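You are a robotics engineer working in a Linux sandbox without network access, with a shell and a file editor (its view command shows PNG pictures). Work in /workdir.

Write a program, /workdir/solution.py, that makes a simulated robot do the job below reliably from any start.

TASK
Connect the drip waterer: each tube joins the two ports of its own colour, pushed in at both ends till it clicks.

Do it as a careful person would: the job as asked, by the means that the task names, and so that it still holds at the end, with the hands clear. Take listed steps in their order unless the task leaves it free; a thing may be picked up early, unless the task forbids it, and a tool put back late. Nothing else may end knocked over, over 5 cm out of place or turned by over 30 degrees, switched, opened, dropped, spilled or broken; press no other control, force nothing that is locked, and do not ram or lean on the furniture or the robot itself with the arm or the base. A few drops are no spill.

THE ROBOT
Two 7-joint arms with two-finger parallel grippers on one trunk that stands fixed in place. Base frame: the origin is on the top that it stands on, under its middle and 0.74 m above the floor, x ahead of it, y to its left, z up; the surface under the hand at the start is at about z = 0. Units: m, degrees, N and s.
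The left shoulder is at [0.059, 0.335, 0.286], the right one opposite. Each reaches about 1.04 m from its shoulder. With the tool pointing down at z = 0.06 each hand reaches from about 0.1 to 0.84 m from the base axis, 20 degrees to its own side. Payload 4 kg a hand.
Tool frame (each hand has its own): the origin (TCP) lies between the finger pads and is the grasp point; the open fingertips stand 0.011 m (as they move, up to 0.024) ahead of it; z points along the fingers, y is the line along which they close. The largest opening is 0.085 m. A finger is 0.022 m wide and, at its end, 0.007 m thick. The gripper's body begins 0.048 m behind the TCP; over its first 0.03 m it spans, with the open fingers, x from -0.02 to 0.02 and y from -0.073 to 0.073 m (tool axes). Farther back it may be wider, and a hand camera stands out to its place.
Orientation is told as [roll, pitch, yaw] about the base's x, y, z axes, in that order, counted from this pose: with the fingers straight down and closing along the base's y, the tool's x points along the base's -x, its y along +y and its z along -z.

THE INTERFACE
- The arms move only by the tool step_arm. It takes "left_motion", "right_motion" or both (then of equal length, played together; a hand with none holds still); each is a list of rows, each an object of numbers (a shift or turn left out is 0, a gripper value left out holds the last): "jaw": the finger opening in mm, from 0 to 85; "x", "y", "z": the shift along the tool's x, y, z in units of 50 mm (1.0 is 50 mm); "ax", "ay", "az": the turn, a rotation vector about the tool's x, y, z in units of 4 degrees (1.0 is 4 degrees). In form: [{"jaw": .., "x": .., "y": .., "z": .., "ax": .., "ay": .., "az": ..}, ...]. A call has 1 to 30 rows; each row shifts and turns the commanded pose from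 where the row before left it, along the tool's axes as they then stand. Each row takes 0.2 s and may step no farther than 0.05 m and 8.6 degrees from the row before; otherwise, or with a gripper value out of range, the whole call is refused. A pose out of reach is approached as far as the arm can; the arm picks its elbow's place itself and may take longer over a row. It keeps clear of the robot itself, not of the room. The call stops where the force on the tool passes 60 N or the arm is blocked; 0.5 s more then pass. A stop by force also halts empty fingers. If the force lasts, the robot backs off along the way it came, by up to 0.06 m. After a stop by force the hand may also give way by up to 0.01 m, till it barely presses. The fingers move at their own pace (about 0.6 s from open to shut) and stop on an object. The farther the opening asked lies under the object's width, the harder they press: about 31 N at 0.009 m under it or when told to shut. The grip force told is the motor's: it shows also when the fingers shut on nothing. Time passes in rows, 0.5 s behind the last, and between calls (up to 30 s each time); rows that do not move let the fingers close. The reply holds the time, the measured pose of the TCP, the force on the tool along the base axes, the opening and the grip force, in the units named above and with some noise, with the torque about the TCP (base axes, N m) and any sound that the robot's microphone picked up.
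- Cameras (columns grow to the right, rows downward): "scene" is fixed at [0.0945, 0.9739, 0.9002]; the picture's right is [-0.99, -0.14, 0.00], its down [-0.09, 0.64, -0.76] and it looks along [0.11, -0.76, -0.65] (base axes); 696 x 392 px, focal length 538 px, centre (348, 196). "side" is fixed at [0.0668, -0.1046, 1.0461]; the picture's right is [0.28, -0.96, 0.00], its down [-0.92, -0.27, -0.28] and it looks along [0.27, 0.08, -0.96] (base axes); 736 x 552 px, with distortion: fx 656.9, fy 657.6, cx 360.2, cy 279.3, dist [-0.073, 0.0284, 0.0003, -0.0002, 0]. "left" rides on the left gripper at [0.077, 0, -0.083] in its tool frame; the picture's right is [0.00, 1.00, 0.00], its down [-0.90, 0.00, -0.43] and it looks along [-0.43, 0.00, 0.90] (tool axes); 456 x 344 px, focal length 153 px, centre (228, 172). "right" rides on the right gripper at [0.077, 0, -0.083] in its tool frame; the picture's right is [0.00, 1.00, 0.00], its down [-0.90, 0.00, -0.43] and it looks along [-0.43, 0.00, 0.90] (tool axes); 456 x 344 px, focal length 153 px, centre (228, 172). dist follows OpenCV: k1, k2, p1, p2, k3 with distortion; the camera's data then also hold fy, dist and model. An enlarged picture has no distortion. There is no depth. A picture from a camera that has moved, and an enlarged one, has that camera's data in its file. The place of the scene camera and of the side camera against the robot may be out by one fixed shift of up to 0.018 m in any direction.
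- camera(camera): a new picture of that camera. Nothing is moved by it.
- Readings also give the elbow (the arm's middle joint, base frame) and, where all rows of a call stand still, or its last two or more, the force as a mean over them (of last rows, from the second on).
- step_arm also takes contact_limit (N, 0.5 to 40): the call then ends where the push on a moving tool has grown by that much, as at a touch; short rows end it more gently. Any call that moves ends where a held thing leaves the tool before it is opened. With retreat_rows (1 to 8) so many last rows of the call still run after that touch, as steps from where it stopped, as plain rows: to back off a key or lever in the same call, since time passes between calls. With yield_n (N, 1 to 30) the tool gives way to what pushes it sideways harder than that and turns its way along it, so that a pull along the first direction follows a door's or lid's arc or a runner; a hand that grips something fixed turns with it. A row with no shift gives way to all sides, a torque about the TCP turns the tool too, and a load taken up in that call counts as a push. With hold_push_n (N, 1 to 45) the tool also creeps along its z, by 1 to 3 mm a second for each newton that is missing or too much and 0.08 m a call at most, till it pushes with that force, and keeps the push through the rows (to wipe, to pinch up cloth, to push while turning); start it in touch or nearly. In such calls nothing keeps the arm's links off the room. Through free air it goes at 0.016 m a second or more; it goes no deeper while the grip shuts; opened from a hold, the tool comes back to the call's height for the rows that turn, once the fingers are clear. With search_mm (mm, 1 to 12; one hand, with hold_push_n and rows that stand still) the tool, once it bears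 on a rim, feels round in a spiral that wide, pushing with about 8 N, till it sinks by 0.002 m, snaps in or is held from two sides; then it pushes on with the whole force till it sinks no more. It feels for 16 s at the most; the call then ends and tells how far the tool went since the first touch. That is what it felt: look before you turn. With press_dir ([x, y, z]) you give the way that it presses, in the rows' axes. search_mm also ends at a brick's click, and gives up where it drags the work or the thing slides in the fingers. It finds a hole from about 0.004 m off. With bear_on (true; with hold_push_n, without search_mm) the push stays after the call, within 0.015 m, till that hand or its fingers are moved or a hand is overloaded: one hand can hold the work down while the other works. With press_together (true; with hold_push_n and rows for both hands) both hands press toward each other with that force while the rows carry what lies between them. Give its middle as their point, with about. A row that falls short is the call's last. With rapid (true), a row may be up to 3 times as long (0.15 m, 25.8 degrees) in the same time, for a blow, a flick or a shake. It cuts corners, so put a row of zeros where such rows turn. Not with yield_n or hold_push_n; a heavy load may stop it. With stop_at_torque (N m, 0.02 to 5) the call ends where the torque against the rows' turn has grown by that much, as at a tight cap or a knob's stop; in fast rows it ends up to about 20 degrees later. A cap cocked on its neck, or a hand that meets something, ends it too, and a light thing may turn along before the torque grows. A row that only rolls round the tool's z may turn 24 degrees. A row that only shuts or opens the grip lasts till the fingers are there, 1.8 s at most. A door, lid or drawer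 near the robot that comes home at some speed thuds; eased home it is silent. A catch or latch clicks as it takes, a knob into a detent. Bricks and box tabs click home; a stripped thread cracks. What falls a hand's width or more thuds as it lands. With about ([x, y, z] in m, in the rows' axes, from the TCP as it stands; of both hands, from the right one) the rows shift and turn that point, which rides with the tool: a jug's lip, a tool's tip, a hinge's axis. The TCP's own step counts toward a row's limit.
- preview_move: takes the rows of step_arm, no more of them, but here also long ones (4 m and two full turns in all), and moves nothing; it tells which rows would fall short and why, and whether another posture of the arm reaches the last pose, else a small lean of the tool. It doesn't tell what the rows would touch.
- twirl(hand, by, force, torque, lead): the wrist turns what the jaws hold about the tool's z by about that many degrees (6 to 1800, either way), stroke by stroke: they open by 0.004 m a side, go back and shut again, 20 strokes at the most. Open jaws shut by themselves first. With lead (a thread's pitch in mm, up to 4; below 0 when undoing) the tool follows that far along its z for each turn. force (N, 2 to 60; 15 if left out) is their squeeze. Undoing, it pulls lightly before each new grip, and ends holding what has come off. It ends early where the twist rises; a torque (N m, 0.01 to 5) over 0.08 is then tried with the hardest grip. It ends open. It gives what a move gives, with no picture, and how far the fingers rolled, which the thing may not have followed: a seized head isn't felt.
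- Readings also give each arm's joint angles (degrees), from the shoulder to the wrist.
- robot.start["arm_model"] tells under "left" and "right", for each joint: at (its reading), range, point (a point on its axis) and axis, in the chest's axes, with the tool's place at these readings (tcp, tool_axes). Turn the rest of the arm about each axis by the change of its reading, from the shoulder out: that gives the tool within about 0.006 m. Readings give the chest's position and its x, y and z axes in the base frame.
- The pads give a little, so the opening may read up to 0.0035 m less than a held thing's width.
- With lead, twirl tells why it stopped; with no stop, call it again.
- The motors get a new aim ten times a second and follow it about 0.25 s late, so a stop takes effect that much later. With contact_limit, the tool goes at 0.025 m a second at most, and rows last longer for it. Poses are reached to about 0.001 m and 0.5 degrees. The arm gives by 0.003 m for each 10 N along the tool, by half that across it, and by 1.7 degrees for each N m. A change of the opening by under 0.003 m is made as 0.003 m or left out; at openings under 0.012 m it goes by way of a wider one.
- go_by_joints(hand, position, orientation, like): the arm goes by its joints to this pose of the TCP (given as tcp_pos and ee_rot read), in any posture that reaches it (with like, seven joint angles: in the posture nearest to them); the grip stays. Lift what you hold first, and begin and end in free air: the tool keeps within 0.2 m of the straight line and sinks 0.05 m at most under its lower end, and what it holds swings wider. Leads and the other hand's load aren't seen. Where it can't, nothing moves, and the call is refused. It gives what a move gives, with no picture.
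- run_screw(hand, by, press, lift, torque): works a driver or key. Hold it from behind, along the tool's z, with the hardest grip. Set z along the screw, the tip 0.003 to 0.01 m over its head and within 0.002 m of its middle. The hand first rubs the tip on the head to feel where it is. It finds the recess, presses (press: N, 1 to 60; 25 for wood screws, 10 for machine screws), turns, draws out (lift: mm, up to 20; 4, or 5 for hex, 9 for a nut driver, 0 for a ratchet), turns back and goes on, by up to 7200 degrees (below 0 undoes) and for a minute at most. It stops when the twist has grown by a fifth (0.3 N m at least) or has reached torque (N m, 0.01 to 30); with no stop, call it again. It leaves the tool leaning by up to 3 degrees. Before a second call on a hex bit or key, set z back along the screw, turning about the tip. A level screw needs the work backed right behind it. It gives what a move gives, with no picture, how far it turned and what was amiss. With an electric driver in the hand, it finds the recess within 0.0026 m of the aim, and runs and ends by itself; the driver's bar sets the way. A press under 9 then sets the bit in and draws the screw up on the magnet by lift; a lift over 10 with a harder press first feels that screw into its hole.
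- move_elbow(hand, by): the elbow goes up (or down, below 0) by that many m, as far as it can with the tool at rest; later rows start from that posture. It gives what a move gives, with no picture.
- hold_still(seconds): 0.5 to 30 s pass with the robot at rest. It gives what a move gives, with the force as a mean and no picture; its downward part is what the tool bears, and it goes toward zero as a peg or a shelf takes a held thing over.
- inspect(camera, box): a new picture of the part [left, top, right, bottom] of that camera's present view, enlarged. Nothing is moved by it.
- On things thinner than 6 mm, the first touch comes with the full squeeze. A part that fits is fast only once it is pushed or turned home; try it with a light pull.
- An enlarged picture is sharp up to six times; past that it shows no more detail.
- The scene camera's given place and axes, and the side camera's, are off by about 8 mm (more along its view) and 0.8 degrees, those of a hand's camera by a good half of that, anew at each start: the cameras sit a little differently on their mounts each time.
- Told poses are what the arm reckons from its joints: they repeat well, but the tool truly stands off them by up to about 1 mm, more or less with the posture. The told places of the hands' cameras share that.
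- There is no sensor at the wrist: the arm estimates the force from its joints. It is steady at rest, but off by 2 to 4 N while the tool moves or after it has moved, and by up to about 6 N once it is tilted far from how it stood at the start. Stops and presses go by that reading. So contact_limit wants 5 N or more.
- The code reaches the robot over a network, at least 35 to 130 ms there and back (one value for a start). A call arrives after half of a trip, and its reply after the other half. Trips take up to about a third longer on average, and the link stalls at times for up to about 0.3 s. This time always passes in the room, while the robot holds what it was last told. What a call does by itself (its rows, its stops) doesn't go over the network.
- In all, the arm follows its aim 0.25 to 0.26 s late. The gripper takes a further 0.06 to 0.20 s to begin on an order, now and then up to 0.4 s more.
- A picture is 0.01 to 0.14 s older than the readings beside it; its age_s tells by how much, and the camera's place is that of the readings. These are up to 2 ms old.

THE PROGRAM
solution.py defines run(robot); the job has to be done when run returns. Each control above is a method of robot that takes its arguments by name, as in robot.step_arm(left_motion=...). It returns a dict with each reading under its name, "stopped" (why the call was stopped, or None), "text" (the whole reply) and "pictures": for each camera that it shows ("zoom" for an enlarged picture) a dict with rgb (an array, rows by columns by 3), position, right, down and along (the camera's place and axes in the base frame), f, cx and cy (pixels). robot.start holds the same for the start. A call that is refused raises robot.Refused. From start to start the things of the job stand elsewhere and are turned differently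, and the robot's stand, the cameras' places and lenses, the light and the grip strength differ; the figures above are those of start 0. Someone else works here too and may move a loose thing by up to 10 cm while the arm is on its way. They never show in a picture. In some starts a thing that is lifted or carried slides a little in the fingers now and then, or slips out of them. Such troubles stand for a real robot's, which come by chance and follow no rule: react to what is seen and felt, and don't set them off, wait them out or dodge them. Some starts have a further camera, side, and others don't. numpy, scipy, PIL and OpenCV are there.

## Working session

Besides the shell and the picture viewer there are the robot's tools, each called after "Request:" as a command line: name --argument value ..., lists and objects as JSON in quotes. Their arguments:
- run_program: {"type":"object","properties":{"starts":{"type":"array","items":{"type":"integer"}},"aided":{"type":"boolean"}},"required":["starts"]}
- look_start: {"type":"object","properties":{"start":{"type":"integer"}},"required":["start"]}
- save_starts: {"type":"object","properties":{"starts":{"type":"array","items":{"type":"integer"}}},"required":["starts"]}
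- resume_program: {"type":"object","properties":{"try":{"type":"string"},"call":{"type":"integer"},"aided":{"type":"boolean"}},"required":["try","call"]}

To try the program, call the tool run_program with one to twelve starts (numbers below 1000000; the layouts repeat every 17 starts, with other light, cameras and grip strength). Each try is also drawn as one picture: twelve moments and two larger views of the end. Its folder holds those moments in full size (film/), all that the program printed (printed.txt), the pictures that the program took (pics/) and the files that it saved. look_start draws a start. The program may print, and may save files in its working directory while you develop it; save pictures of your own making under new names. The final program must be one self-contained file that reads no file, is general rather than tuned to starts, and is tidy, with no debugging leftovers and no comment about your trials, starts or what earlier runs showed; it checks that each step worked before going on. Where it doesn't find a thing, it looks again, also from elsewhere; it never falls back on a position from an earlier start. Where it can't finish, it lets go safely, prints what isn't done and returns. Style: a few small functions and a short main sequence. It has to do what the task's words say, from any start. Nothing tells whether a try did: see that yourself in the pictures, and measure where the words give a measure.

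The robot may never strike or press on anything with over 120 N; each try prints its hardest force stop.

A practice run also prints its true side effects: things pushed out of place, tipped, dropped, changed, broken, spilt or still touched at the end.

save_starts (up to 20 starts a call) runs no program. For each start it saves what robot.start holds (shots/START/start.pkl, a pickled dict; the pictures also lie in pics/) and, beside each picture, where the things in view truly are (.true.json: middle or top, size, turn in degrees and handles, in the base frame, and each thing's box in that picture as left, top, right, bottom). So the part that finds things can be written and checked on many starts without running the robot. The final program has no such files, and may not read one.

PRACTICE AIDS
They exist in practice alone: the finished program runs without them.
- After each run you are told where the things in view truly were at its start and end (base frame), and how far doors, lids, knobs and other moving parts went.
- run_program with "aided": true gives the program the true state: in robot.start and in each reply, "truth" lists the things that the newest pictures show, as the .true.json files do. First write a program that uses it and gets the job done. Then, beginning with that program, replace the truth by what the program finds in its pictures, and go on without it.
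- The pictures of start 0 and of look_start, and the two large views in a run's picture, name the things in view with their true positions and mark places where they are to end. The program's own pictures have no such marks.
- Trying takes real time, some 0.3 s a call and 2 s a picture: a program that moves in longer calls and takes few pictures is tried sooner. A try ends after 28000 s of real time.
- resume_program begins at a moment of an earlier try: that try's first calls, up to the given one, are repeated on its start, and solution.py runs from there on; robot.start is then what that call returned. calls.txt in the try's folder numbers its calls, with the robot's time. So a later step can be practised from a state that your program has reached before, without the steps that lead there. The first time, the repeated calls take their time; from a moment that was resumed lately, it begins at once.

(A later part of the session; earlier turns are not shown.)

```bash
cd /workdir && sed -n 1,420p p3.py
```

```text
# ---------------------------------------------------------------- planning

LOOKOUTS = [(0.28, 0.0, 0.38), (0.42, 0.14, 0.38), (0.42, -0.14, 0.38)]
# From where a hand looks at the pump's rings to calibrate its camera: (yaw, tilt, back, up).
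PUMP_VIEWS = [(0, 15, 0.12, 0.14), (-30, 15, 0.11, 0.11), (0, 0, 0.07, 0.12), (30, 15, 0.11, 0.11), (0, 35, 0.08, 0.07)]
# The work area has a wall on its right, and low things stand about on its left.
WORK_HALF_WIDTH, CLUTTER_HEIGHT = 0.462, 0.09
TRAVEL_HEIGHT, CARRY_HEIGHT, STAND_OFF = 0.21, 0.105, 0.026
TUBE_JAW, LOOSE_JAW, COUPLER_JAW, RIM_JAW, WIDE_JAW = 13, 18, 22, 24, 50
RADII = {COUPLER_JAW: COUPLER_RADIUS, TUBE_JAW: TUBE_RADIUS}
TILTS, MOST_PUSH_TILT, MOST_PICK_TILT = (10, 16, 22, 28), 32, 34
MOST_STEPS, SURE_MATCH, SURE_HOLD = 40, 0.72, 0.58
# How far back from a planter's face its rim is taken, and at what tilt.
RIM_GRIPS = [(0.023, 7), (0.025, 10), (0.022, 4), (0.026, 14)]

Plan = namedtuple("Plan", "cost lean")
NO_PLAN = Plan(np.inf, None)
# How a hand takes something from the table: floor is the height of what lies under its fingertips.
Grasp = namedtuple("Grasp", "arm point lean jaw floor")


def cheapest(plans):
    return min(plans, key=lambda plan: plan.cost, default=NO_PLAN)


class Table:
    """What is known of the things on the table, and what a hand can do among them."""

    def __init__(self, arms):
        self.arms, self.stations = arms, make_stations()
        self.pump = self.stations[0]
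        self.view, self.ends, self.awkward, self.bold = None, [], [], False
        # Couplers left in a port without a click, and those of which one was heard to pop loose, as (station, colour).
        self.hanging, self.doubtful = [], []

    def open_ports(self, colours=HUES):
        return [(station, colour) for colour in colours for station in self.stations if colour in station.open_ports()]

    def other(self, arm):
        return self.arms[arm is self.arms[0]]

    def partner(self, station, colour):
        return next(other for other in self.stations if colour in other.ports and other is not station)

    def hands_for(self, station, colour):
        """Both arms, the better first: the left one serves the left one of a tube's ports, which leaves the tube in a plain bow."""
        on_left, swap = station.pose[1] > self.partner(station, colour).pose[1], station.failures[colour] % 4 >= 2
        return self.arms if on_left != swap else self.arms[::-1]

    def urgency(self, colour):
        """Sorts the tubes: troublesome ones last, half-done ones first, then those that the others would be plugged in over."""
        ports = self.open_ports([colour])
        lane = np.mean([end.centre[0] for end in self.ends if end.colour == colour] or 0)
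        return sum(station.failures[colour] for station, _ in ports) // 3, len(ports), min(self.pump.pose[0] - lane, 0.09)

    def tasks(self, colour, arm):
        """The loose ends of a tube, each with the station that it belongs in; first the one that suits this arm."""
        stations = sorted((s for s, _ in self.open_ports([colour])), key=lambda s: s.pose[1])
        ends = sorted((e for e in self.ends if e.colour == colour), key=lambda e: e.centre[1] + 0.1 * heading(e.yaw)[1])
        if len(ends) == 1 and ends[0].yaw > 0:
            stations = stations[-1:]
        return sorted(zip(ends, stations), key=lambda task: self.hands_for(task[1], colour)[0] is not arm)

    def gap(self, points, skip=None):
        """The least distance from points to the stations and to the sides of the work area."""
        left = np.maximum(WORK_HALF_WIDTH - points[:, 1], points[:, 2] - CLUTTER_HEIGHT).min()
        right = WORK_HALF_WIDTH + points[:, 1].min()
        return min([left, right] + [s.gap(points) for s in self.stations if s is not skip and s.pose is not None])

    def trouble(self, arm, places, lean, skip=None):
        """How awkward these places are for a hand at this lean: 0 is at ease, over 1 will not do."""
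        axes = attitude(*lean)
        tight = (0.02 - min(self.gap(HAND @ axes.T + place, skip) for place in places)) / 0.016
        tight = max(0, tight, (0.27 - np.linalg.norm(places[0] - 0.31 * axes[:, 2] - self.other(arm).shoulder)) / 0.05)
        return tight if tight > 1 else max([tight] + [arm.posture(place, lean)[1] for place in places])

    def easiest(self, arm, options, skip=None):
        """The best plan among (penalty, places, lean) options."""
        best = NO_PLAN
        for penalty, places, lean in sorted(options, key=lambda option: option[0]):
            if penalty < best.cost and (trouble := self.trouble(arm, places, lean, skip)) <= 1:
                best = cheapest([best, Plan(penalty + trouble, lean)])
        return best

    def plan_push(self, arm, station, colour, tilt):
        """How a hand at this tilt can bring a coupler up to a port and push it home."""
        yaw, options = station.pose[2], []
        seat = station.port(colour) - (COUPLER_HALF + 0.002) * heading(yaw)
        if tilt < station.least_tilt or self.gap(seat - np.outer([0.03, 0.045, 0.06], heading(yaw)), station) < 0.008:
            return NO_PLAN
        for roll in (0, 8, -8, 16, -16, 24, -24):
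            place = seat - 0.022 * attitude(yaw, tilt, roll)[:, 2]
            options.append((abs(roll) / 50, [place, place - STAND_OFF * heading(yaw)], (yaw, tilt, roll)))
        return self.easiest(arm, options, station)

    def plan_level(self, arm, level, station, colour):
        """The lean at which a hand can bring a coupler to a port, given the tilt at which it is level; best with the stem a little up."""
        tilts = np.clip(level + np.array([2, 0, 4, -1, 6, -3, -6]), station.least_tilt, MOST_PUSH_TILT)
        leans = (self.plan_push(arm, station, colour, tilt).lean for tilt in tilts if abs(tilt - level) < 6.5)
        return next(filter(None, leans), None)

    def plan_grip(self, arm, point, yaw, jaw, floor):
        """How a hand can take a coupler or a tube just to move it."""
        tilts, rolls = ((10, 0, 20, -10), (0, 8, -8, 15, -15)) if jaw == COUPLER_JAW and not floor else ((0, 10, -10), (0,))
        leans = [(arm.natural(yaw), tilt, roll) for tilt in tilts for roll in rolls]
        return self.easiest(arm, [(abs(lean[1] - tilts[0]) / 40 + abs(lean[2]) / 20, [grip_place(point, lean, jaw, floor)], lean)
                                  for lean in leans])

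    def push_costs(self, arm, station, colour):
        """The tilts at which a hand can serve a port, with what each costs."""
        costs = {tilt: self.plan_push(arm, station, colour, tilt).cost + abs(tilt - 16) / 60 for tilt in TILTS}
        return {tilt: cost for tilt, cost in costs.items() if cost < np.inf}

    def taker(self, station, colour):
        """The better of the arms that can serve a port, with its push costs; (None, None) if neither can."""
        takers = ((arm, self.push_costs(arm, station, colour)) for arm in self.hands_for(station, colour))
        return next((taker for taker in takers if taker[1]), (None, None))

    def plan_pick(self, arm, end, push_costs):
        """How a hand can take a coupler so that it can then plug it in, without turning the long way round."""
        if abs(arm.natural(end.yaw)) > 200:
            return NO_PLAN
        leans = [(arm.natural(end.yaw), tilt, roll) for tilt in push_costs for roll in (0, 8, -8)]
        return self.easiest(arm, [(push_costs[lean[1]] + abs(lean[2]) / 20, [grip_place(end.centre, lean, COUPLER_JAW)], lean)
                                  for lean in leans])

    def misses_at(self, point):
        return sum(np.linalg.norm(point - spot) < 0.008 for spot in self.awkward)

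    def others(self, colour):
        return tube_map(self.view, [other for other in HUES if other != colour])

    def bows(self):
        """Where the tubes lie that are plugged in at both ends."""
        return tube_map(self.view, [colour for colour in HUES if not self.open_ports([colour])])

    def is_free(self, point, yaw, colour, jaw, misses=0):
        """Whether the fingers have room on both sides of a coupler or tube here, and have missed it here at most so often."""
        return self.misses_at(point) <= misses and not crowded(self.view, self.others(colour), point, yaw, RADII[jaw], jaw)

    def crossings(self, end):
        """Where an end's tube runs under a bow, as (point, yaw), from the coupler back."""
        bows = self.bows()
        return [(point, yaw) for point, yaw in trace(self.view, end)
                if crosses(self.view, bows, point - 0.005 * heading(yaw), point + 0.005 * heading(yaw))]

    def snag(self, end, station):
        """The last crossing under a bow that this end would be wound round on the way to its port, or None."""
        port = station.port(end.colour) - 0.04 * heading(station.pose[2])
        if not self.bold and crosses(self.view, self.bows(), end.centre, port):
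            return next((point for point, yaw in self.crossings(end)[::-1] if (port - point) @ heading(yaw) < 0), None)
        return None

    def handholds(self, end, partner, snag):
        """Where an end can be taken, as (point, yaw, jaw, floor): by its coupler, if need be above a tube beside it, or by its tube."""
        body = COUPLER_HALF * heading(end.yaw)
        covered = crosses(self.view, self.others(end.colour), end.centre - body, end.centre + body, 2 * COUPLER_RADIUS + TUBE_RADIUS)
        if snag is None and self.misses_at(end.centre) < 2 and not covered:
            floor = 0 if self.is_free(end.centre, end.yaw, end.colour, COUPLER_JAW) else 1.7 * TUBE_RADIUS
            yield end.centre, end.yaw, COUPLER_JAW, floor
        for point, yaw in itertools.islice(trace(self.view, end), 1, None):
            behind_snag = snag is None or np.linalg.norm(point - end.centre) > np.linalg.norm(snag - end.centre) + 0.02
            near_plug = end.colour in partner.joined and np.linalg.norm(point - partner.port(end.colour)) < 0.14
            in_sight = self.view.sample(self.view.tint(end.colour), point + np.outer([-0.008, 0, 0.008], heading(yaw))).min() > 0.25
            if behind_snag and in_sight and not near_plug and self.is_free(point, yaw, end.colour, TUBE_JAW):
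                yield point, yaw, TUBE_JAW, 0

    def plan_shift(self, end, station):
        """A way to move an end to where it is easy to take: (grasp, resting place), or None.

        A tube that runs under a bow is not carried over one, and a snagged end is drawn out backwards.
        """
        def is_allowed(spot):
            return ((snag is None or np.linalg.norm(spot - snag) > np.linalg.norm(point - end.centre) + 0.05)
                    and not (fenced and crosses(self.view, bows, point, spot)))

        taker, _ = self.taker(station, end.colour)
        snag, bows, fenced = self.snag(end, station), self.bows(), self.crossings(end) and not self.bold
        for point, yaw, jaw, floor in self.handholds(end, self.partner(station, end.colour), snag) if taker else ():
            options = []
            for arm, turn in itertools.product(self.arms, (0, 180)):
                cost, lean = self.plan_grip(arm, point, yaw + turn, jaw, floor)
                if lean:
                    keeps_hold = arm is taker and turn == 0 and jaw == COUPLER_JAW
                    options.append((cost + 3 * max(0, -arm.side * point[1]) - keeps_hold, Grasp(arm, point, lean, jaw, floor)))
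            for _, grasp in sorted(options, key=lambda option: option[0])[:3]:
                if rest := self.resting_place(grasp, end, station, is_allowed):
                    return grasp, rest
        return None

    def open_spots(self, grasp, end, station, is_allowed):
        """Where a held end can be taken without pulling on its other end, as (turn, centre), the handiest first."""
        others, partner = self.others(end.colour), self.partner(station, end.colour)
        anchor, behind = partner.port(end.colour), (grasp.point - end.centre) * [1, 1, 0]
        spans = np.linalg.norm([end.centre - anchor, station.port(end.colour) - anchor], axis=1)
        tether = spans.max() if end.colour in partner.joined else 1
        leash = max(np.linalg.norm(grasp.point - anchor), tether - np.linalg.norm(behind))
        patch, options = lattice(np.arange(-0.07, 0.04, 0.003), np.arange(-0.03, 0.031, 0.003), [0]), []
        for centre in lattice(np.arange(0.22, 0.41, 0.02), np.arange(-0.3, 0.31, 0.02), [COUPLER_RADIUS]):
            distance = np.linalg.norm((centre - end.centre)[:2])
            if 0.03 < distance < 0.3 and np.linalg.norm(centre - anchor) < tether and self.gap(centre[None]) > 0.06:
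                for turn in range(-90, 91, 30):
                    spot = centre + behind @ frame(turn)
                    if np.linalg.norm(spot - anchor) < leash and is_allowed(spot):
                        crowding = self.view.sample(others, centre + patch @ frame(end.yaw + turn)).mean()
                        cost = distance + abs(turn) / 900 + abs(centre[0] - 0.34) / 2 + abs(centre[1]) / 4 + 3 * crowding
                        options.append((cost, turn, centre))
        return [option[1:] for option in sorted(options, key=lambda option: option[0])]

    def resting_place(self, grasp, end, station, is_allowed=lambda spot: True):
        """Where an end that is held with this grasp can be laid down so that it is easy to take: (end, place, lean), or None."""
        others, behind = self.others(end.colour), (grasp.point - end.centre) * [1, 1, 0]
        taker, costs = self.taker(station, end.colour)
        for turn, centre in self.open_spots(grasp, end, station, is_allowed)[:200] if taker else ():
            laid, lean = End(end.colour, centre, end.yaw + turn), (grasp.lean[0] + turn, np.clip(grasp.lean[1], -10, 28), 0)
            place = grip_place(centre + behind @ frame(turn), lean, COUPLER_JAW, grasp.floor)
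            if (not crowded(self.view, others, centre, laid.yaw, COUPLER_RADIUS, COUPLER_JAW + 8)
                    and self.trouble(grasp.arm, [place], lean) < 0.9
                    and self.plan_pick(taker, laid, costs).cost < min(costs.values()) + 0.9):
                log("   rest at", centre[:2], round(laid.yaw))  #D
                return laid, place, lean
        return None

    def roomier_poses(self, planter):
        """For each small turn of a planter, the place within a little way of its home that leaves a hand most room at its ports."""
        def merit(pose):
            hands = [(HAND - [0, 0, 0.022]) @ attitude(pose[2], 12, roll).T for roll in (0, -12 * outward)]
            room = min(max(self.gap(hand + planter.port(colour, pose) - back * heading(pose[2]), planter) for hand in hands)
                       for colour in planter.open_ports() for back in (0.02, 0.046))
            return min(room, 0.025) - np.linalg.norm(planter.at([0.065, 0, 0], pose) - middle) / 10

        def is_clear(pose):
            return (planter.at(outline, pose)[:, 0].max() < farthest
                    and all(self.gap(planter.at(outline, p), planter) > 0.003 for p in np.linspace(planter.pose, pose, 6)[1:]))

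        footprint = lattice(np.linspace(0, 0.13, 14), np.linspace(-0.08, 0.08, 17), [0.03])
        outline = np.array([p for p in footprint if p[0] in (0, 0.13) or abs(p[1]) == 0.08])
        farthest = max(s.at(lattice(*zip(*s.boxes()[0])))[:, 0].max() for s in self.stations) + 0.016
        outward, middle = np.sign(planter.pose[1]), planter.at([0.065, 0, 0], planter.home)
        for yaw in planter.home[2] - outward * np.arange(0, 25, 4):
            poses = [np.r_[(middle + way * heading(outward * bearing) - 0.065 * heading(yaw))[:2], yaw]
                     for way in (0.02, 0.03, 0.042) for bearing in range(70, 141, 10)]
            yield from sorted(filter(is_clear, poses), key=merit)[-1:]

    def service_cost(self, station, pose):
        """What the most awkward open port of a station would cost the hand that serves it, were the station at this pose."""
        now, station.pose = station.pose, pose
        costs = [min(np.mean([self.plan_push(arm, station, colour, tilt).cost for tilt in TILTS[:2]]) + 0.6 * rank
                     for rank, arm in enumerate(self.hands_for(station, colour))) for colour in station.open_ports()]
        station.pose = now
        return max(costs, default=0)

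    def plan_nudge(self, planter):
        """How a hand can slide a hemmed-in planter to where its ports can be served: (arm, start, goal), or None.

        It takes the front end of the outer rim and leans away from the leaves, differently at each try.
        """
        if planter.failures["nudge"] == len(RIM_GRIPS) or self.service_cost(planter, planter.pose) < 1.6:
            return None
        arm, (depth, tilt) = self.arms[int(planter.pose[1] < 0)], RIM_GRIPS[planter.failures["nudge"]]
        rim = [depth, arm.side * RIM_OFFSET, SOIL_HEIGHT]
        options = [(self.service_cost(planter, pose) + abs(abs(pose[2] - planter.home[2]) - 14) / 50, pose)
                   for pose in self.roomier_poses(planter)]
        log("   nudge options", [(round(p[2]), round(c, 2)) for c, p in options])  #D
        for cost, pose in sorted(options, key=lambda option: option[0]):
            for turn, sign in (0, 1), (180, -1):
                leans = [(arm.natural(p[2] + turn), sign * tilt, 0) for p in (planter.pose, pose)]
                way = [(grip_place(planter.at(rim, p), lean, RIM_JAW, SOIL_HEIGHT - 0.001), lean)
                       for p, lean in zip((planter.pose, pose), leans)]
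                if cost < np.inf and all(self.trouble(arm, [place], lean, planter) <= 1 for place, lean in way):
                    log("   nudge from", planter.pose, "to", pose, np.round(leans[0]))  #D
                    self.goal = pose  #D
                    return arm, *way
        return None


# ---------------------------------------------------------------- handling a coupler

def clasp(arm, centre, lean, jaw, floor=0.0):
    """Grip a coupler just behind its middle; returns how it sits in the fingers."""
    arm.grip(grip_place(centre - 0.002 * heading(lean[0]), lean, jaw, floor), lean, jaw, 2 * COUPLER_RADIUS, 0.0012)
    return Hold(arm.axes.T @ (centre - arm.place) * [1, 0, 1], lean[1])


def regrip(arm, end, lean):
    """Take a firm grip on a coupler that has just been set down; it stays between the fingers so that it can't spring away."""
    arm.jaw(LOOSE_JAW)
    arm.glide(grip_place(end.centre, arm.lean, LOOSE_JAW), contact_limit=8)
    arm.rest(0.5)
    likely = end.centre + 0.005 * heading(end.yaw)
    near, match = fit_coupler(arm.look(likely, 4), end.colour, likely)
    ahead, aside, _ = frame(end.yaw) @ (near.centre - end.centre)
    log("   caged", round(ahead * 1000, 1), round(aside * 1000, 1), round((near.yaw - end.yaw + 180) % 360 - 180), round(match, 2))  #D
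    if match < 0.6 or abs(ahead) > 0.014 or abs(aside) > 0.005:
        raise Setback("the coupler has got away from between the fingers")
    return clasp(arm, end.centre + ahead * heading(end.yaw), lean, LOOSE_JAW)


def check_hold(arm, hold):
    hold, match = sight_hold(arm.look(arm.place + arm.axes @ hold.offset, 6), arm.place, arm.axes, hold)
    if match < 0.4:
        raise Setback("the coupler is not seen in the fingers")
    return hold


def review_hold(arm, hold):
    """How a coupler that is still on the table sits in the fingers: (hold, match, how far ahead of its expected place)."""
    centre = arm.place + arm.axes @ hold.offset
    view = arm.look(centre, 6)
    seen, match = sight_hold(view, arm.place, arm.axes, hold)
    return seen, match, (view.onto(view.project(arm.place + arm.axes @ seen.offset), centre, UP) - centre) @ heading(arm.lean[0])


def press(arm, port, seat):
    """Push the held coupler on past its seat; if its stem meets the rim, feel for the socket.

    A hand that leans back dips as it gives to the load, which would wedge the stem. So the push is aimed a little upward,
    and while there is no click it goes on farther and at last tips the stem up.
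    """
    clicks, ahead = arm.clicks, heading(arm.lean[0])
    arm.glide(seat - 0.005 * ahead, pace=0.001, contact_limit=8)
    short = (seat - arm.place) @ ahead
    log("   in", np.round(frame(arm.lean[0]) @ (arm.place - seat) * 1000, 1), arm.force, "RIM" * int(short > STEM_LENGTH - 0.002))  #D
    if short > STEM_LENGTH - 0.002:
        arm.step([{}] * 3, hold_push_n=18, search_mm=5, press_dir=(arm.axes.T @ ahead).tolist())
        return
    way, aim = ahead + 0.6 * np.tan(np.radians(arm.lean[1])) * UP, arm.place
    for depth, tip in (short + 0.005, 0), (0.004, 0), (0.002, 5):
        lean = arm.lean + [0, tip, 0]
        goal = port + attitude(*lean) @ attitude(*arm.lean).T @ (arm.place - port) + depth * way
        aim = aim + goal - arm.place
        if arm.glide(goal, lean if tip else None, pace=0.0015, contact_limit=24)["stopped"]:
            return
        log("   full", np.round(frame(arm.lean[0]) @ (arm.place - seat) * 1000, 1), arm.force, "" if arm.clicks > clicks else "MORE", "TIP" * (tip > 0))  #D
        if arm.clicks > clicks:
            break
    arm.glide(arm.place - (aim - arm.place))


def push_home(arm, hold, station, colour):
    """Push the held coupler into the port before it; tells whether it clicked and bore a light pull, and draws it out if not."""
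    lean, ahead, clicks = arm.lean, heading(arm.lean[0]), arm.clicks
    port = sight_socket(arm.look(station.port(colour), 6), colour, station.port(colour), lean[0], lean[2])
    if port is None:
        raise Setback(f"the {colour} port is not where it was")
    seat = port - COUPLER_HALF * ahead - attitude(*lean) @ hold.offset
    arm.glide(seat - (STEM_LENGTH + 0.005) * ahead, lean)
    arm.rest(0.5)
    arm.glide(seat - (STEM_LENGTH + 0.002) * ahead, lean)
    press(arm, port, seat)
    log("   pushed", np.round(frame(lean[0]) @ (arm.place - seat) * 1000, 1), arm.force, "snap" if arm.clicks > clicks else None)  #D
    if arm.opening < 0.01:
        raise Setback(f"the {colour} coupler slipped out of the fingers")
    home = arm.place
    arm.glide(home - 0.004 * ahead)
    log("   pulled", round((home - arm.place) @ ahead * 1000, 1), round(arm.force @ ahead, 1))  #D
    if arm.clicks > clicks and (home - arm.place) @ ahead < 0.002:
        return True
    arm.look(arm.place + arm.axes @ hold.offset, 6)  #D
    arm.draw_out(arm.place + ((seat - arm.place) @ ahead - STAND_OFF) * ahead)
    return False


# ---------------------------------------------------------------- the job

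class Job:
    """The steps that change the table. One arm works while the other is parked."""

    def __init__(self, robot):
        self.arm, self.idle = Arm(robot, "left"), 0
        self.table = Table([self.arm, Arm(robot, "right")])

    # Looking

    def use(self, arm):
        if arm is not self.arm:
            self.arm.park()
        self.arm = arm
        if not arm.calibrated:
            self.calibrate(arm)

    def look_over(self):
        if self.arm.popped:
            self.table.doubtful = [(station, colour) for station in self.table.stations for colour in sorted(station.joined)]
            self.arm.popped = False
        if self.table.pump.pose is None:
            self.find_pump()
        self.use(self.arm)
        self.survey()

    def overlook(self, lookout):
        self.arm.fly(lookout, [0, 12, 0], 0.2)
        self.arm.rest()
        return self.arm.panorama()

    def find_pump(self):
        self.table.arms[1].park()
        for lookout in LOOKOUTS:
            pose, colours = locate(self.overlook(lookout), self.table.pump)
            if len(colours) >= 3:
                self.table.pump.pose = pose
                return
        raise Setback("the pump was not found")

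    def calibrate(self, arm):
        """Measure how the camera sits on the hand, from the pump's rings and from the fingers themselves."""
        pump, views = self.table.pump, []
        middle = pump.at([0, 0, PORT_HEIGHT])
        arm.fly(middle + [-0.16, 0, 0.22], [0, 15, 0], 0.2)
        arm.jaw(15)
        tips = arm.place + arm.axes @ [0.011, 0, 0.012]
        fingers = arm.look(tips, 6)
        arm.jaw(85)
        for yaw, tilt, back, up in PUMP_VIEWS:
            yaw += pump.pose[2]
            arm.fly(middle - back * heading(yaw) + up * UP, [yaw, tilt, 0])
            arm.rest(0.8)
            views.append(arm.look(middle, 2.4))
```

```bash
cd /workdir && sed -n 420,731p p3.py
```

```text
            views.append(arm.look(middle, 2.4))
        arm.fly(middle + [-0.12, 0, 0.2], [0, 15, 0])
        arm.mount, pump.pose = fit_mount(views, pump, (fingers, tips))
        arm.calibrated = True

    def survey(self):
        """Find the open ports and the loose couplers, looking from further places while any is missing."""
        table, seen, found = self.table, set(), []
        for lookout in LOOKOUTS:
            view = self.overlook(lookout)
            if lookout is LOOKOUTS[0]:
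                table.view = view
                table.hanging = [(s, c) for s, c in table.open_ports() if s.failures[c] and plug_cover(view, s, c) > 0.7]
            self.check_plugs(view)
            for station in table.stations:
                pose, colours = locate(view, station)
                if colours and station not in seen:
                    seen.add(station)
                    station.update(pose, colours)
                if station.pose is not None:
                    view.blank(station)
            if self.gather_ends(view, found) and all(station in seen for station, _ in table.open_ports()):
                return
        log("   weak survey", [s.name for s in seen], [(e.colour, e.centre[:2], round(e.yaw), round(m, 2)) for e, m in found if 0.5 < m < 0.75])  #D
        self.guess_ends(found)
        if any(station.pose is None for station in table.stations):
            self.use(table.other(self.arm))
            raise Setback("a planter or the canister was not found")

    def check_plugs(self, view):
        """Take back as open any port whose coupler is no longer in it."""
        for station in self.table.stations:
            for colour in [colour for colour in station.joined if shows_open(view, station, colour)]:
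                print(f"The {colour} tube has come out of the {station.name}.")
                station.joined.remove(colour)
                self.table.doubtful.clear()

    def gather_ends(self, view, found):
        """Add the couplers of a view to those found, if need be also half-covered ones; tells whether that makes enough."""
        colours = [colour for colour in HUES if self.table.open_ports([colour])]
        found += [fit for colour in colours for fit in spot_couplers(view, colour)]
        if not self.keep_ends(found, SURE_MATCH):
            mended = view.mended()
            found += [fit for colour in colours for fit in spot_couplers(mended, colour) if fit[1] > SURE_MATCH]
        return self.keep_ends(found, SURE_MATCH)

    def guess_ends(self, found):
        """Make up for missing ends by following their tubes from the other end, or else with poor matches."""
        table = self.table
        known = table.ends + [End(colour, s.port(colour) - COUPLER_HALF * heading(s.pose[2]), s.pose[2])
                              for s in table.stations for colour in s.joined]
        counts = Counter(end.colour for end in known)
        guesses = [far_end(table.view, end) for end in known if counts[end.colour] == 1]
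        log("   traced", [e and (e.colour, e.centre[:2], round(e.yaw)) for e in guesses])  #D
        self.keep_ends(found + [(end, SURE_MATCH) for end in guesses if end], 0.55)

    def keep_ends(self, found, least):
        """Take the best matches as the loose ends, one for each open port; tells whether there are enough."""
        ends = self.table.ends = []
        for end, match in sorted(found, key=lambda fit: -fit[1]):
            known = [other for other in ends if other.colour == end.colour]
            if (match > least and len(known) < len(self.table.open_ports([end.colour]))
                    and all(np.linalg.norm(other.centre - end.centre) > 0.02 for other in known)):
                ends.append(end)
        return len(ends) == len(self.table.open_ports())

    # Handling

    def hover(self, arm, place, lean):
        self.use(arm)
        arm.fly(place * [1, 1, 0] + TRAVEL_HEIGHT * UP, lean, 0.2)
        arm.jaw(40)
        arm.fly(place + 0.065 * UP, lean)
        arm.rest()

    def pick(self, grasp, end):
        """Look closely at an end and take it from the table; returns how its coupler sits in the fingers, if that is what they hold."""
        arm, point, lean, jaw, floor = grasp
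        self.table.awkward.append(point)
        self.hover(arm, grip_place(point, lean, jaw, floor), lean)
        view = arm.look(point, 5)
        if jaw == TUBE_JAW:
            return arm.grip(grip_place(centre_on_tube(view, end.colour, point, lean[0]), lean, jaw), lean, jaw, 2 * TUBE_RADIUS)
        near, match = fit_coupler(view, end.colour, point)
        turn = (near.yaw - end.yaw + 180) % 360 - 180
        log("   close", (near.centre - end.centre)[:2] * 1000, round(turn, 1), round(match, 2))  #D
        if match < (0.6 if floor else 0.75) or abs(turn) > 20 or np.linalg.norm(near.centre - point) > 0.012:
            raise Setback("the coupler does not lie as it seemed to")
        hold = clasp(arm, near.centre, (lean[0] + turn, *lean[1:]), jaw, floor)
        self.table.awkward.pop()
        return hold

    def lean_for_grip(self, arm, centre, pitch, station, colour):
        """The lean at which a hand should hold a coupler that lies with its stem down by pitch: its present one if that will do."""
        push = self.table.plan_level(arm, arm.lean[1] + pitch, station, colour)
        if push and push[1] > arm.lean[1] + pitch - 1.5:
            return arm.lean
        lean = (arm.lean[0], np.clip(arm.lean[1] - pitch, -10, MOST_PICK_TILT), arm.lean[2])
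        if self.table.trouble(arm, [grip_place(centre, lean, LOOSE_JAW)], lean) <= 1:
            return lean
        if push:
            return arm.lean
        self.table.awkward.append(centre)
        raise Setback("the coupler lies too steeply to be taken here")

    def secure(self, arm, hold, station, colour):
        """See how a coupler just taken sits in the fingers, and take it again if it is askew, too far along or too pitched."""
        seen, match, ahead = review_hold(arm, hold)
        centre = arm.place + arm.axes @ hold.offset + np.clip(ahead, -0.009, 0.009) * heading(arm.lean[0])
        pitch = seen.tilt - hold.tilt if match >= SURE_HOLD else 0
        lean = self.lean_for_grip(arm, centre, pitch, station, colour)
        if match >= SURE_HOLD and abs(ahead) < 0.004 and lean is arm.lean:
            return seen
        log("   again", round(ahead * 1000, 1), round(match, 2), round(pitch, 1), round(lean[1] - arm.lean[1], 1))  #D
        seen, match, ahead = review_hold(arm, clasp(arm, centre, lean, LOOSE_JAW)._replace(tilt=lean[1] + pitch))
        log("   anew", round(ahead * 1000, 1), round(match, 2), round(seen.tilt, 1))  #D
        if match < max(0.4, SURE_HOLD - 0.03 * (1 + station.failures[colour])) or abs(ahead) > 0.009:
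            raise Setback("the coupler does not sit well in the fingers")
        return seen

    def carry(self, arm, place, lean):
        """Lift what the hand holds and bring it to carrying height over a place, round the stations."""
        width = arm.opening
        if arm.glide(arm.place * [1, 1, 0] + CARRY_HEIGHT * UP, contact_limit=15)["stopped"]:
            raise Setback("the tube is caught or has slipped out")
        start, goal = np.r_[arm.place, arm.lean], np.r_[place[:2], CARRY_HEIGHT, lean]

        def margin(route):
            poses = np.vstack([np.linspace(a, b, 8) for a, b in zip(route, route[1:])])[2:-2]
            return min(0.02, min(self.table.gap(pose[:3] + HAND @ attitude(*pose[3:]).T) for pose in poses))

        routes = [[start, goal]] + [[start, start + (goal - start) * share + [-back, 0, up, 0, 0, 0], goal]
                                    for back, up, share in itertools.product((0.04, 0.08, 0.12), (0, 0.05), (0.5, 0.8, 0.2))]
        route = max(routes, key=margin)
        if margin(route) < 0.02 or len(route) > 2: log("   route", len(route), round(margin(route), 3))  #D
        for pose in route[1:]:
            arm.fly(pose[:3], pose[3:], 0.1)
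            if arm.opening < width - 0.002:
                raise Setback("it slipped out of the fingers")

    def stand_off(self, arm, hold, station, colour):
        """The place and lean at which a hand holds its coupler level, or nearly, a little way before a port."""
        lean = self.table.plan_level(arm, hold.tilt, station, colour)
        if lean is None:
            raise Setback("the coupler sits askew in the fingers")
        centre = station.port(colour) - (STAND_OFF + COUPLER_HALF) * heading(lean[0]) - 0.001 * UP
        return centre - attitude(*lean) @ hold.offset, lean

    def line_up(self, arm, hold, station, colour):
        """Go to the stand-off, and again if the coupler has turned in the fingers; returns how it then sits in them."""
        for _ in range(3):
            if arm.glide(*self.stand_off(arm, hold, station, colour), contact_limit=10)["stopped"]:
                raise Setback("the hand was stopped in front of the port")
            arm.rest()
            before, hold = hold, check_hold(arm, hold)
            if abs(hold.tilt - before.tilt) < 4:
                return hold
        raise Setback("the coupler keeps turning in the fingers")

    def plug(self, arm, hold, station, colour):
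        self.carry(arm, *self.stand_off(arm, hold, station, colour))
        for _ in range(2):
            hold = self.line_up(arm, hold, station, colour)
            if push_home(arm, hold, station, colour):
                station.joined.add(colour)
                return
        raise Setback(f"the {colour} coupler did not click home")

    def lay_down(self, arm, place, lean):
        self.carry(arm, place, lean)
        arm.glide(place, lean, contact_limit=8)

    def let_go(self):
        """Open the fingers, widely where there is room, and lift the hand clear."""
        arm = self.arm
        if arm.place[2] < TRAVEL_HEIGHT - 0.02:
            roomy = self.table.gap(arm.place + HAND @ arm.axes.T) > 0.022
            arm.jaw(max(WIDE_JAW if roomy else COUPLER_JAW, min(85, arm.opening * 1000 + 6)))
            arm.glide(arm.place - 0.02 * arm.axes[:, 2])
            arm.glide(arm.place + 0.045 * UP)
            arm.fly(arm.place * [1, 1, 0] + TRAVEL_HEIGHT * UP, arm.lean)

    # Whole steps

    def connect(self, arm, hold, station, colour):
        """Plug in the coupler that a hand has just taken; where that fails after it was lifted, lay it down again."""
        place, lean = arm.place, arm.lean
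        try:
            self.plug(arm, self.secure(arm, hold, station, colour), station, colour)
        except Setback as setback:
            log("   trouble:", setback)  #D
            station.failures[colour] += 1
            if arm.opening > 0.01 and arm.place[2] > place[2] + 0.01:
                held = End(colour, arm.place + arm.axes @ hold.offset, arm.lean[0])
                rest = self.table.resting_place(Grasp(arm, held.centre, arm.lean, COUPLER_JAW, 0), held, station)
                self.lay_down(arm, *(rest[1:] if rest else (place, lean)))
            raise

    def shift(self, end, station, grasp, rest):
        """Move an end that can't be plugged in from where it lies; if the same hand can then do it, it grips anew and goes on."""
        log("shift", end.colour, end.centre[:2], round(end.yaw), grasp.arm.name, grasp.point[:2], np.round(grasp.lean), grasp.jaw, grasp.floor)  #D
        arm, (laid, place, lean) = grasp.arm, rest
        station.failures[end.colour] += 0.5
        hold = self.pick(grasp, end)
        self.lay_down(arm, place, lean)
        new = self.table.plan_pick(arm, laid, self.table.push_costs(arm, station, end.colour)).lean
        if hold and new and abs(new[0] - lean[0]) < 1:
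            log("connect", laid.colour, laid.centre[:2], "to", station.name, arm.name, np.round(new), "regrip")  #D
            self.connect(arm, regrip(arm, laid, new), station, end.colour)

    def reseat(self, station, colour, arm, tilt):
        """Draw out a coupler that may not be latched and plug it in anew. A doubtful one that does not pop was the loose one."""
        log("reseat", colour, station.name, arm.name, tilt)  #D
        table, ahead = self.table, heading(station.pose[2])
        station.failures[colour] += 1
        lean = table.plan_push(arm, station, colour, tilt).lean
        hold = Hold(np.array([0, 0, 0.02]), tilt)
        place = station.port(colour) - (COUPLER_HALF + 0.005) * ahead - attitude(*lean) @ hold.offset
        self.hover(arm, place, lean)
        arm.grip(place, lean, COUPLER_JAW, 2 * COUPLER_RADIUS)
        reply = arm.draw_out(arm.place - 0.02 * ahead)
        if colour in station.joined:
            station.joined.remove(colour)
            table.doubtful = [plug for plug in table.doubtful if plug != (station, colour) and "pop" in str(reply.get("heard"))]
        if reply["stopped"]:
            raise Setback(f"the {colour} coupler did not come out of the {station.name}")
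        self.plug(arm, check_hold(arm, hold), station, colour)

    def nudge(self, planter, arm, start, goal):
        """Take a planter by its outer rim and slide it a little way; the second move makes up for how far the arm gave."""
        planter.failures["nudge"] += 1
        self.hover(arm, *start)
        arm.grip(*start, RIM_JAW, RIM_WIDTH)
        planter.handled = True
        for _ in range(2):
            if arm.glide(*goal, pace=0.003)["stopped"]:
                raise Setback(f"the {planter.name} did not come along")
            arm.rest()
            log("   slid", (arm.place - goal[0]) * 1000, arm.force, arm.opening)  #D

    def take_step(self):
        """Advance the job; where nothing can be tried, take fewer precautions next time and look with the other hand."""
        self.idle = 0 if self.advance() else self.idle + 1
        self.table.bold = self.idle > 0
        if self.idle:
            self.table.awkward.clear()
            self.use(self.table.other(self.arm))

    def advance(self):
        """Do the next thing that brings the job nearer its end; tells whether there was any."""
        table = self.table
        for planter in table.stations[2:]:
            if way := table.plan_nudge(planter):
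                self.nudge(planter, *way)
                return True
        for station, colour in table.hanging + table.doubtful:
            arm, costs = table.taker(station, colour)
            if arm and station.failures[colour] < 5:
                self.reseat(station, colour, arm, min(costs, key=costs.get))
                return True
        return any(self.work_on(colour) for colour in sorted(HUES, key=table.urgency))

    def work_on(self, colour):
        """Plug in an end of this tube, or move one to where it can be taken, or retry a missed one; tells whether any could be tried."""
        tasks = self.table.tasks(colour, self.arm)
        return self.try_connect(tasks, 0) or self.try_shift(tasks) or self.try_connect(tasks, 2)

    def try_connect(self, tasks, misses):
        table = self.table
        for choice, (end, station) in itertools.product((0, 1), tasks):
            arm = table.hands_for(station, end.colour)[choice]
            if table.is_free(end.centre, end.yaw, end.colour, COUPLER_JAW, misses) and table.snag(end, station) is None:
                if lean := table.plan_pick(arm, end, table.push_costs(arm, station, end.colour)).lean:
                    log("connect", end.colour, end.centre[:2], "to", station.name, arm.name, np.round(lean), "RETRY" * misses)  #D
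                    self.connect(arm, self.pick(Grasp(arm, end.centre, lean, COUPLER_JAW, 0), end), station, end.colour)
                    return True
            if not misses: log("   no plan for", end.colour, end.centre[:2], round(end.yaw), station.name, arm.name, "" if table.is_free(end.centre, end.yaw, end.colour, COUPLER_JAW) else "crowded", table.snag(end, station))  #D
        return False

    def try_shift(self, tasks):
        for end, station in tasks:
            if way := self.table.plan_shift(end, station):
                self.shift(end, station, *way)
                return True
        return False


@contextmanager
def setbacks_told(robot):
    """A failed step, a refused move or a picture that makes no sense ends only that step."""
    try:
        yield
    except (Setback, robot.Refused, ValueError, cv2.error) as setback:
        print("Setback:", setback)


def run(robot):
    job = Job(robot)
    for _ in range(MOST_STEPS):
        with setbacks_told(robot):
            job.let_go()
            job.look_over()
            if not (job.table.open_ports() or job.table.doubtful) or job.idle > 2:
                break
            job.take_step()
    with setbacks_told(robot):
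        job.let_go()
        job.arm.park()
    print(" " * 3100)  #D
    missing = [f"the {colour} tube is not plugged into the {station.name}" for station, colour in job.table.open_ports()]
    missing += [f"the {colour} tube may be loose in the {station.name}" for station, colour in job.table.doubtful]
    print(f"Not done: {'; '.join(missing)}." if missing else "Every tube has clicked home at both ends.")
```

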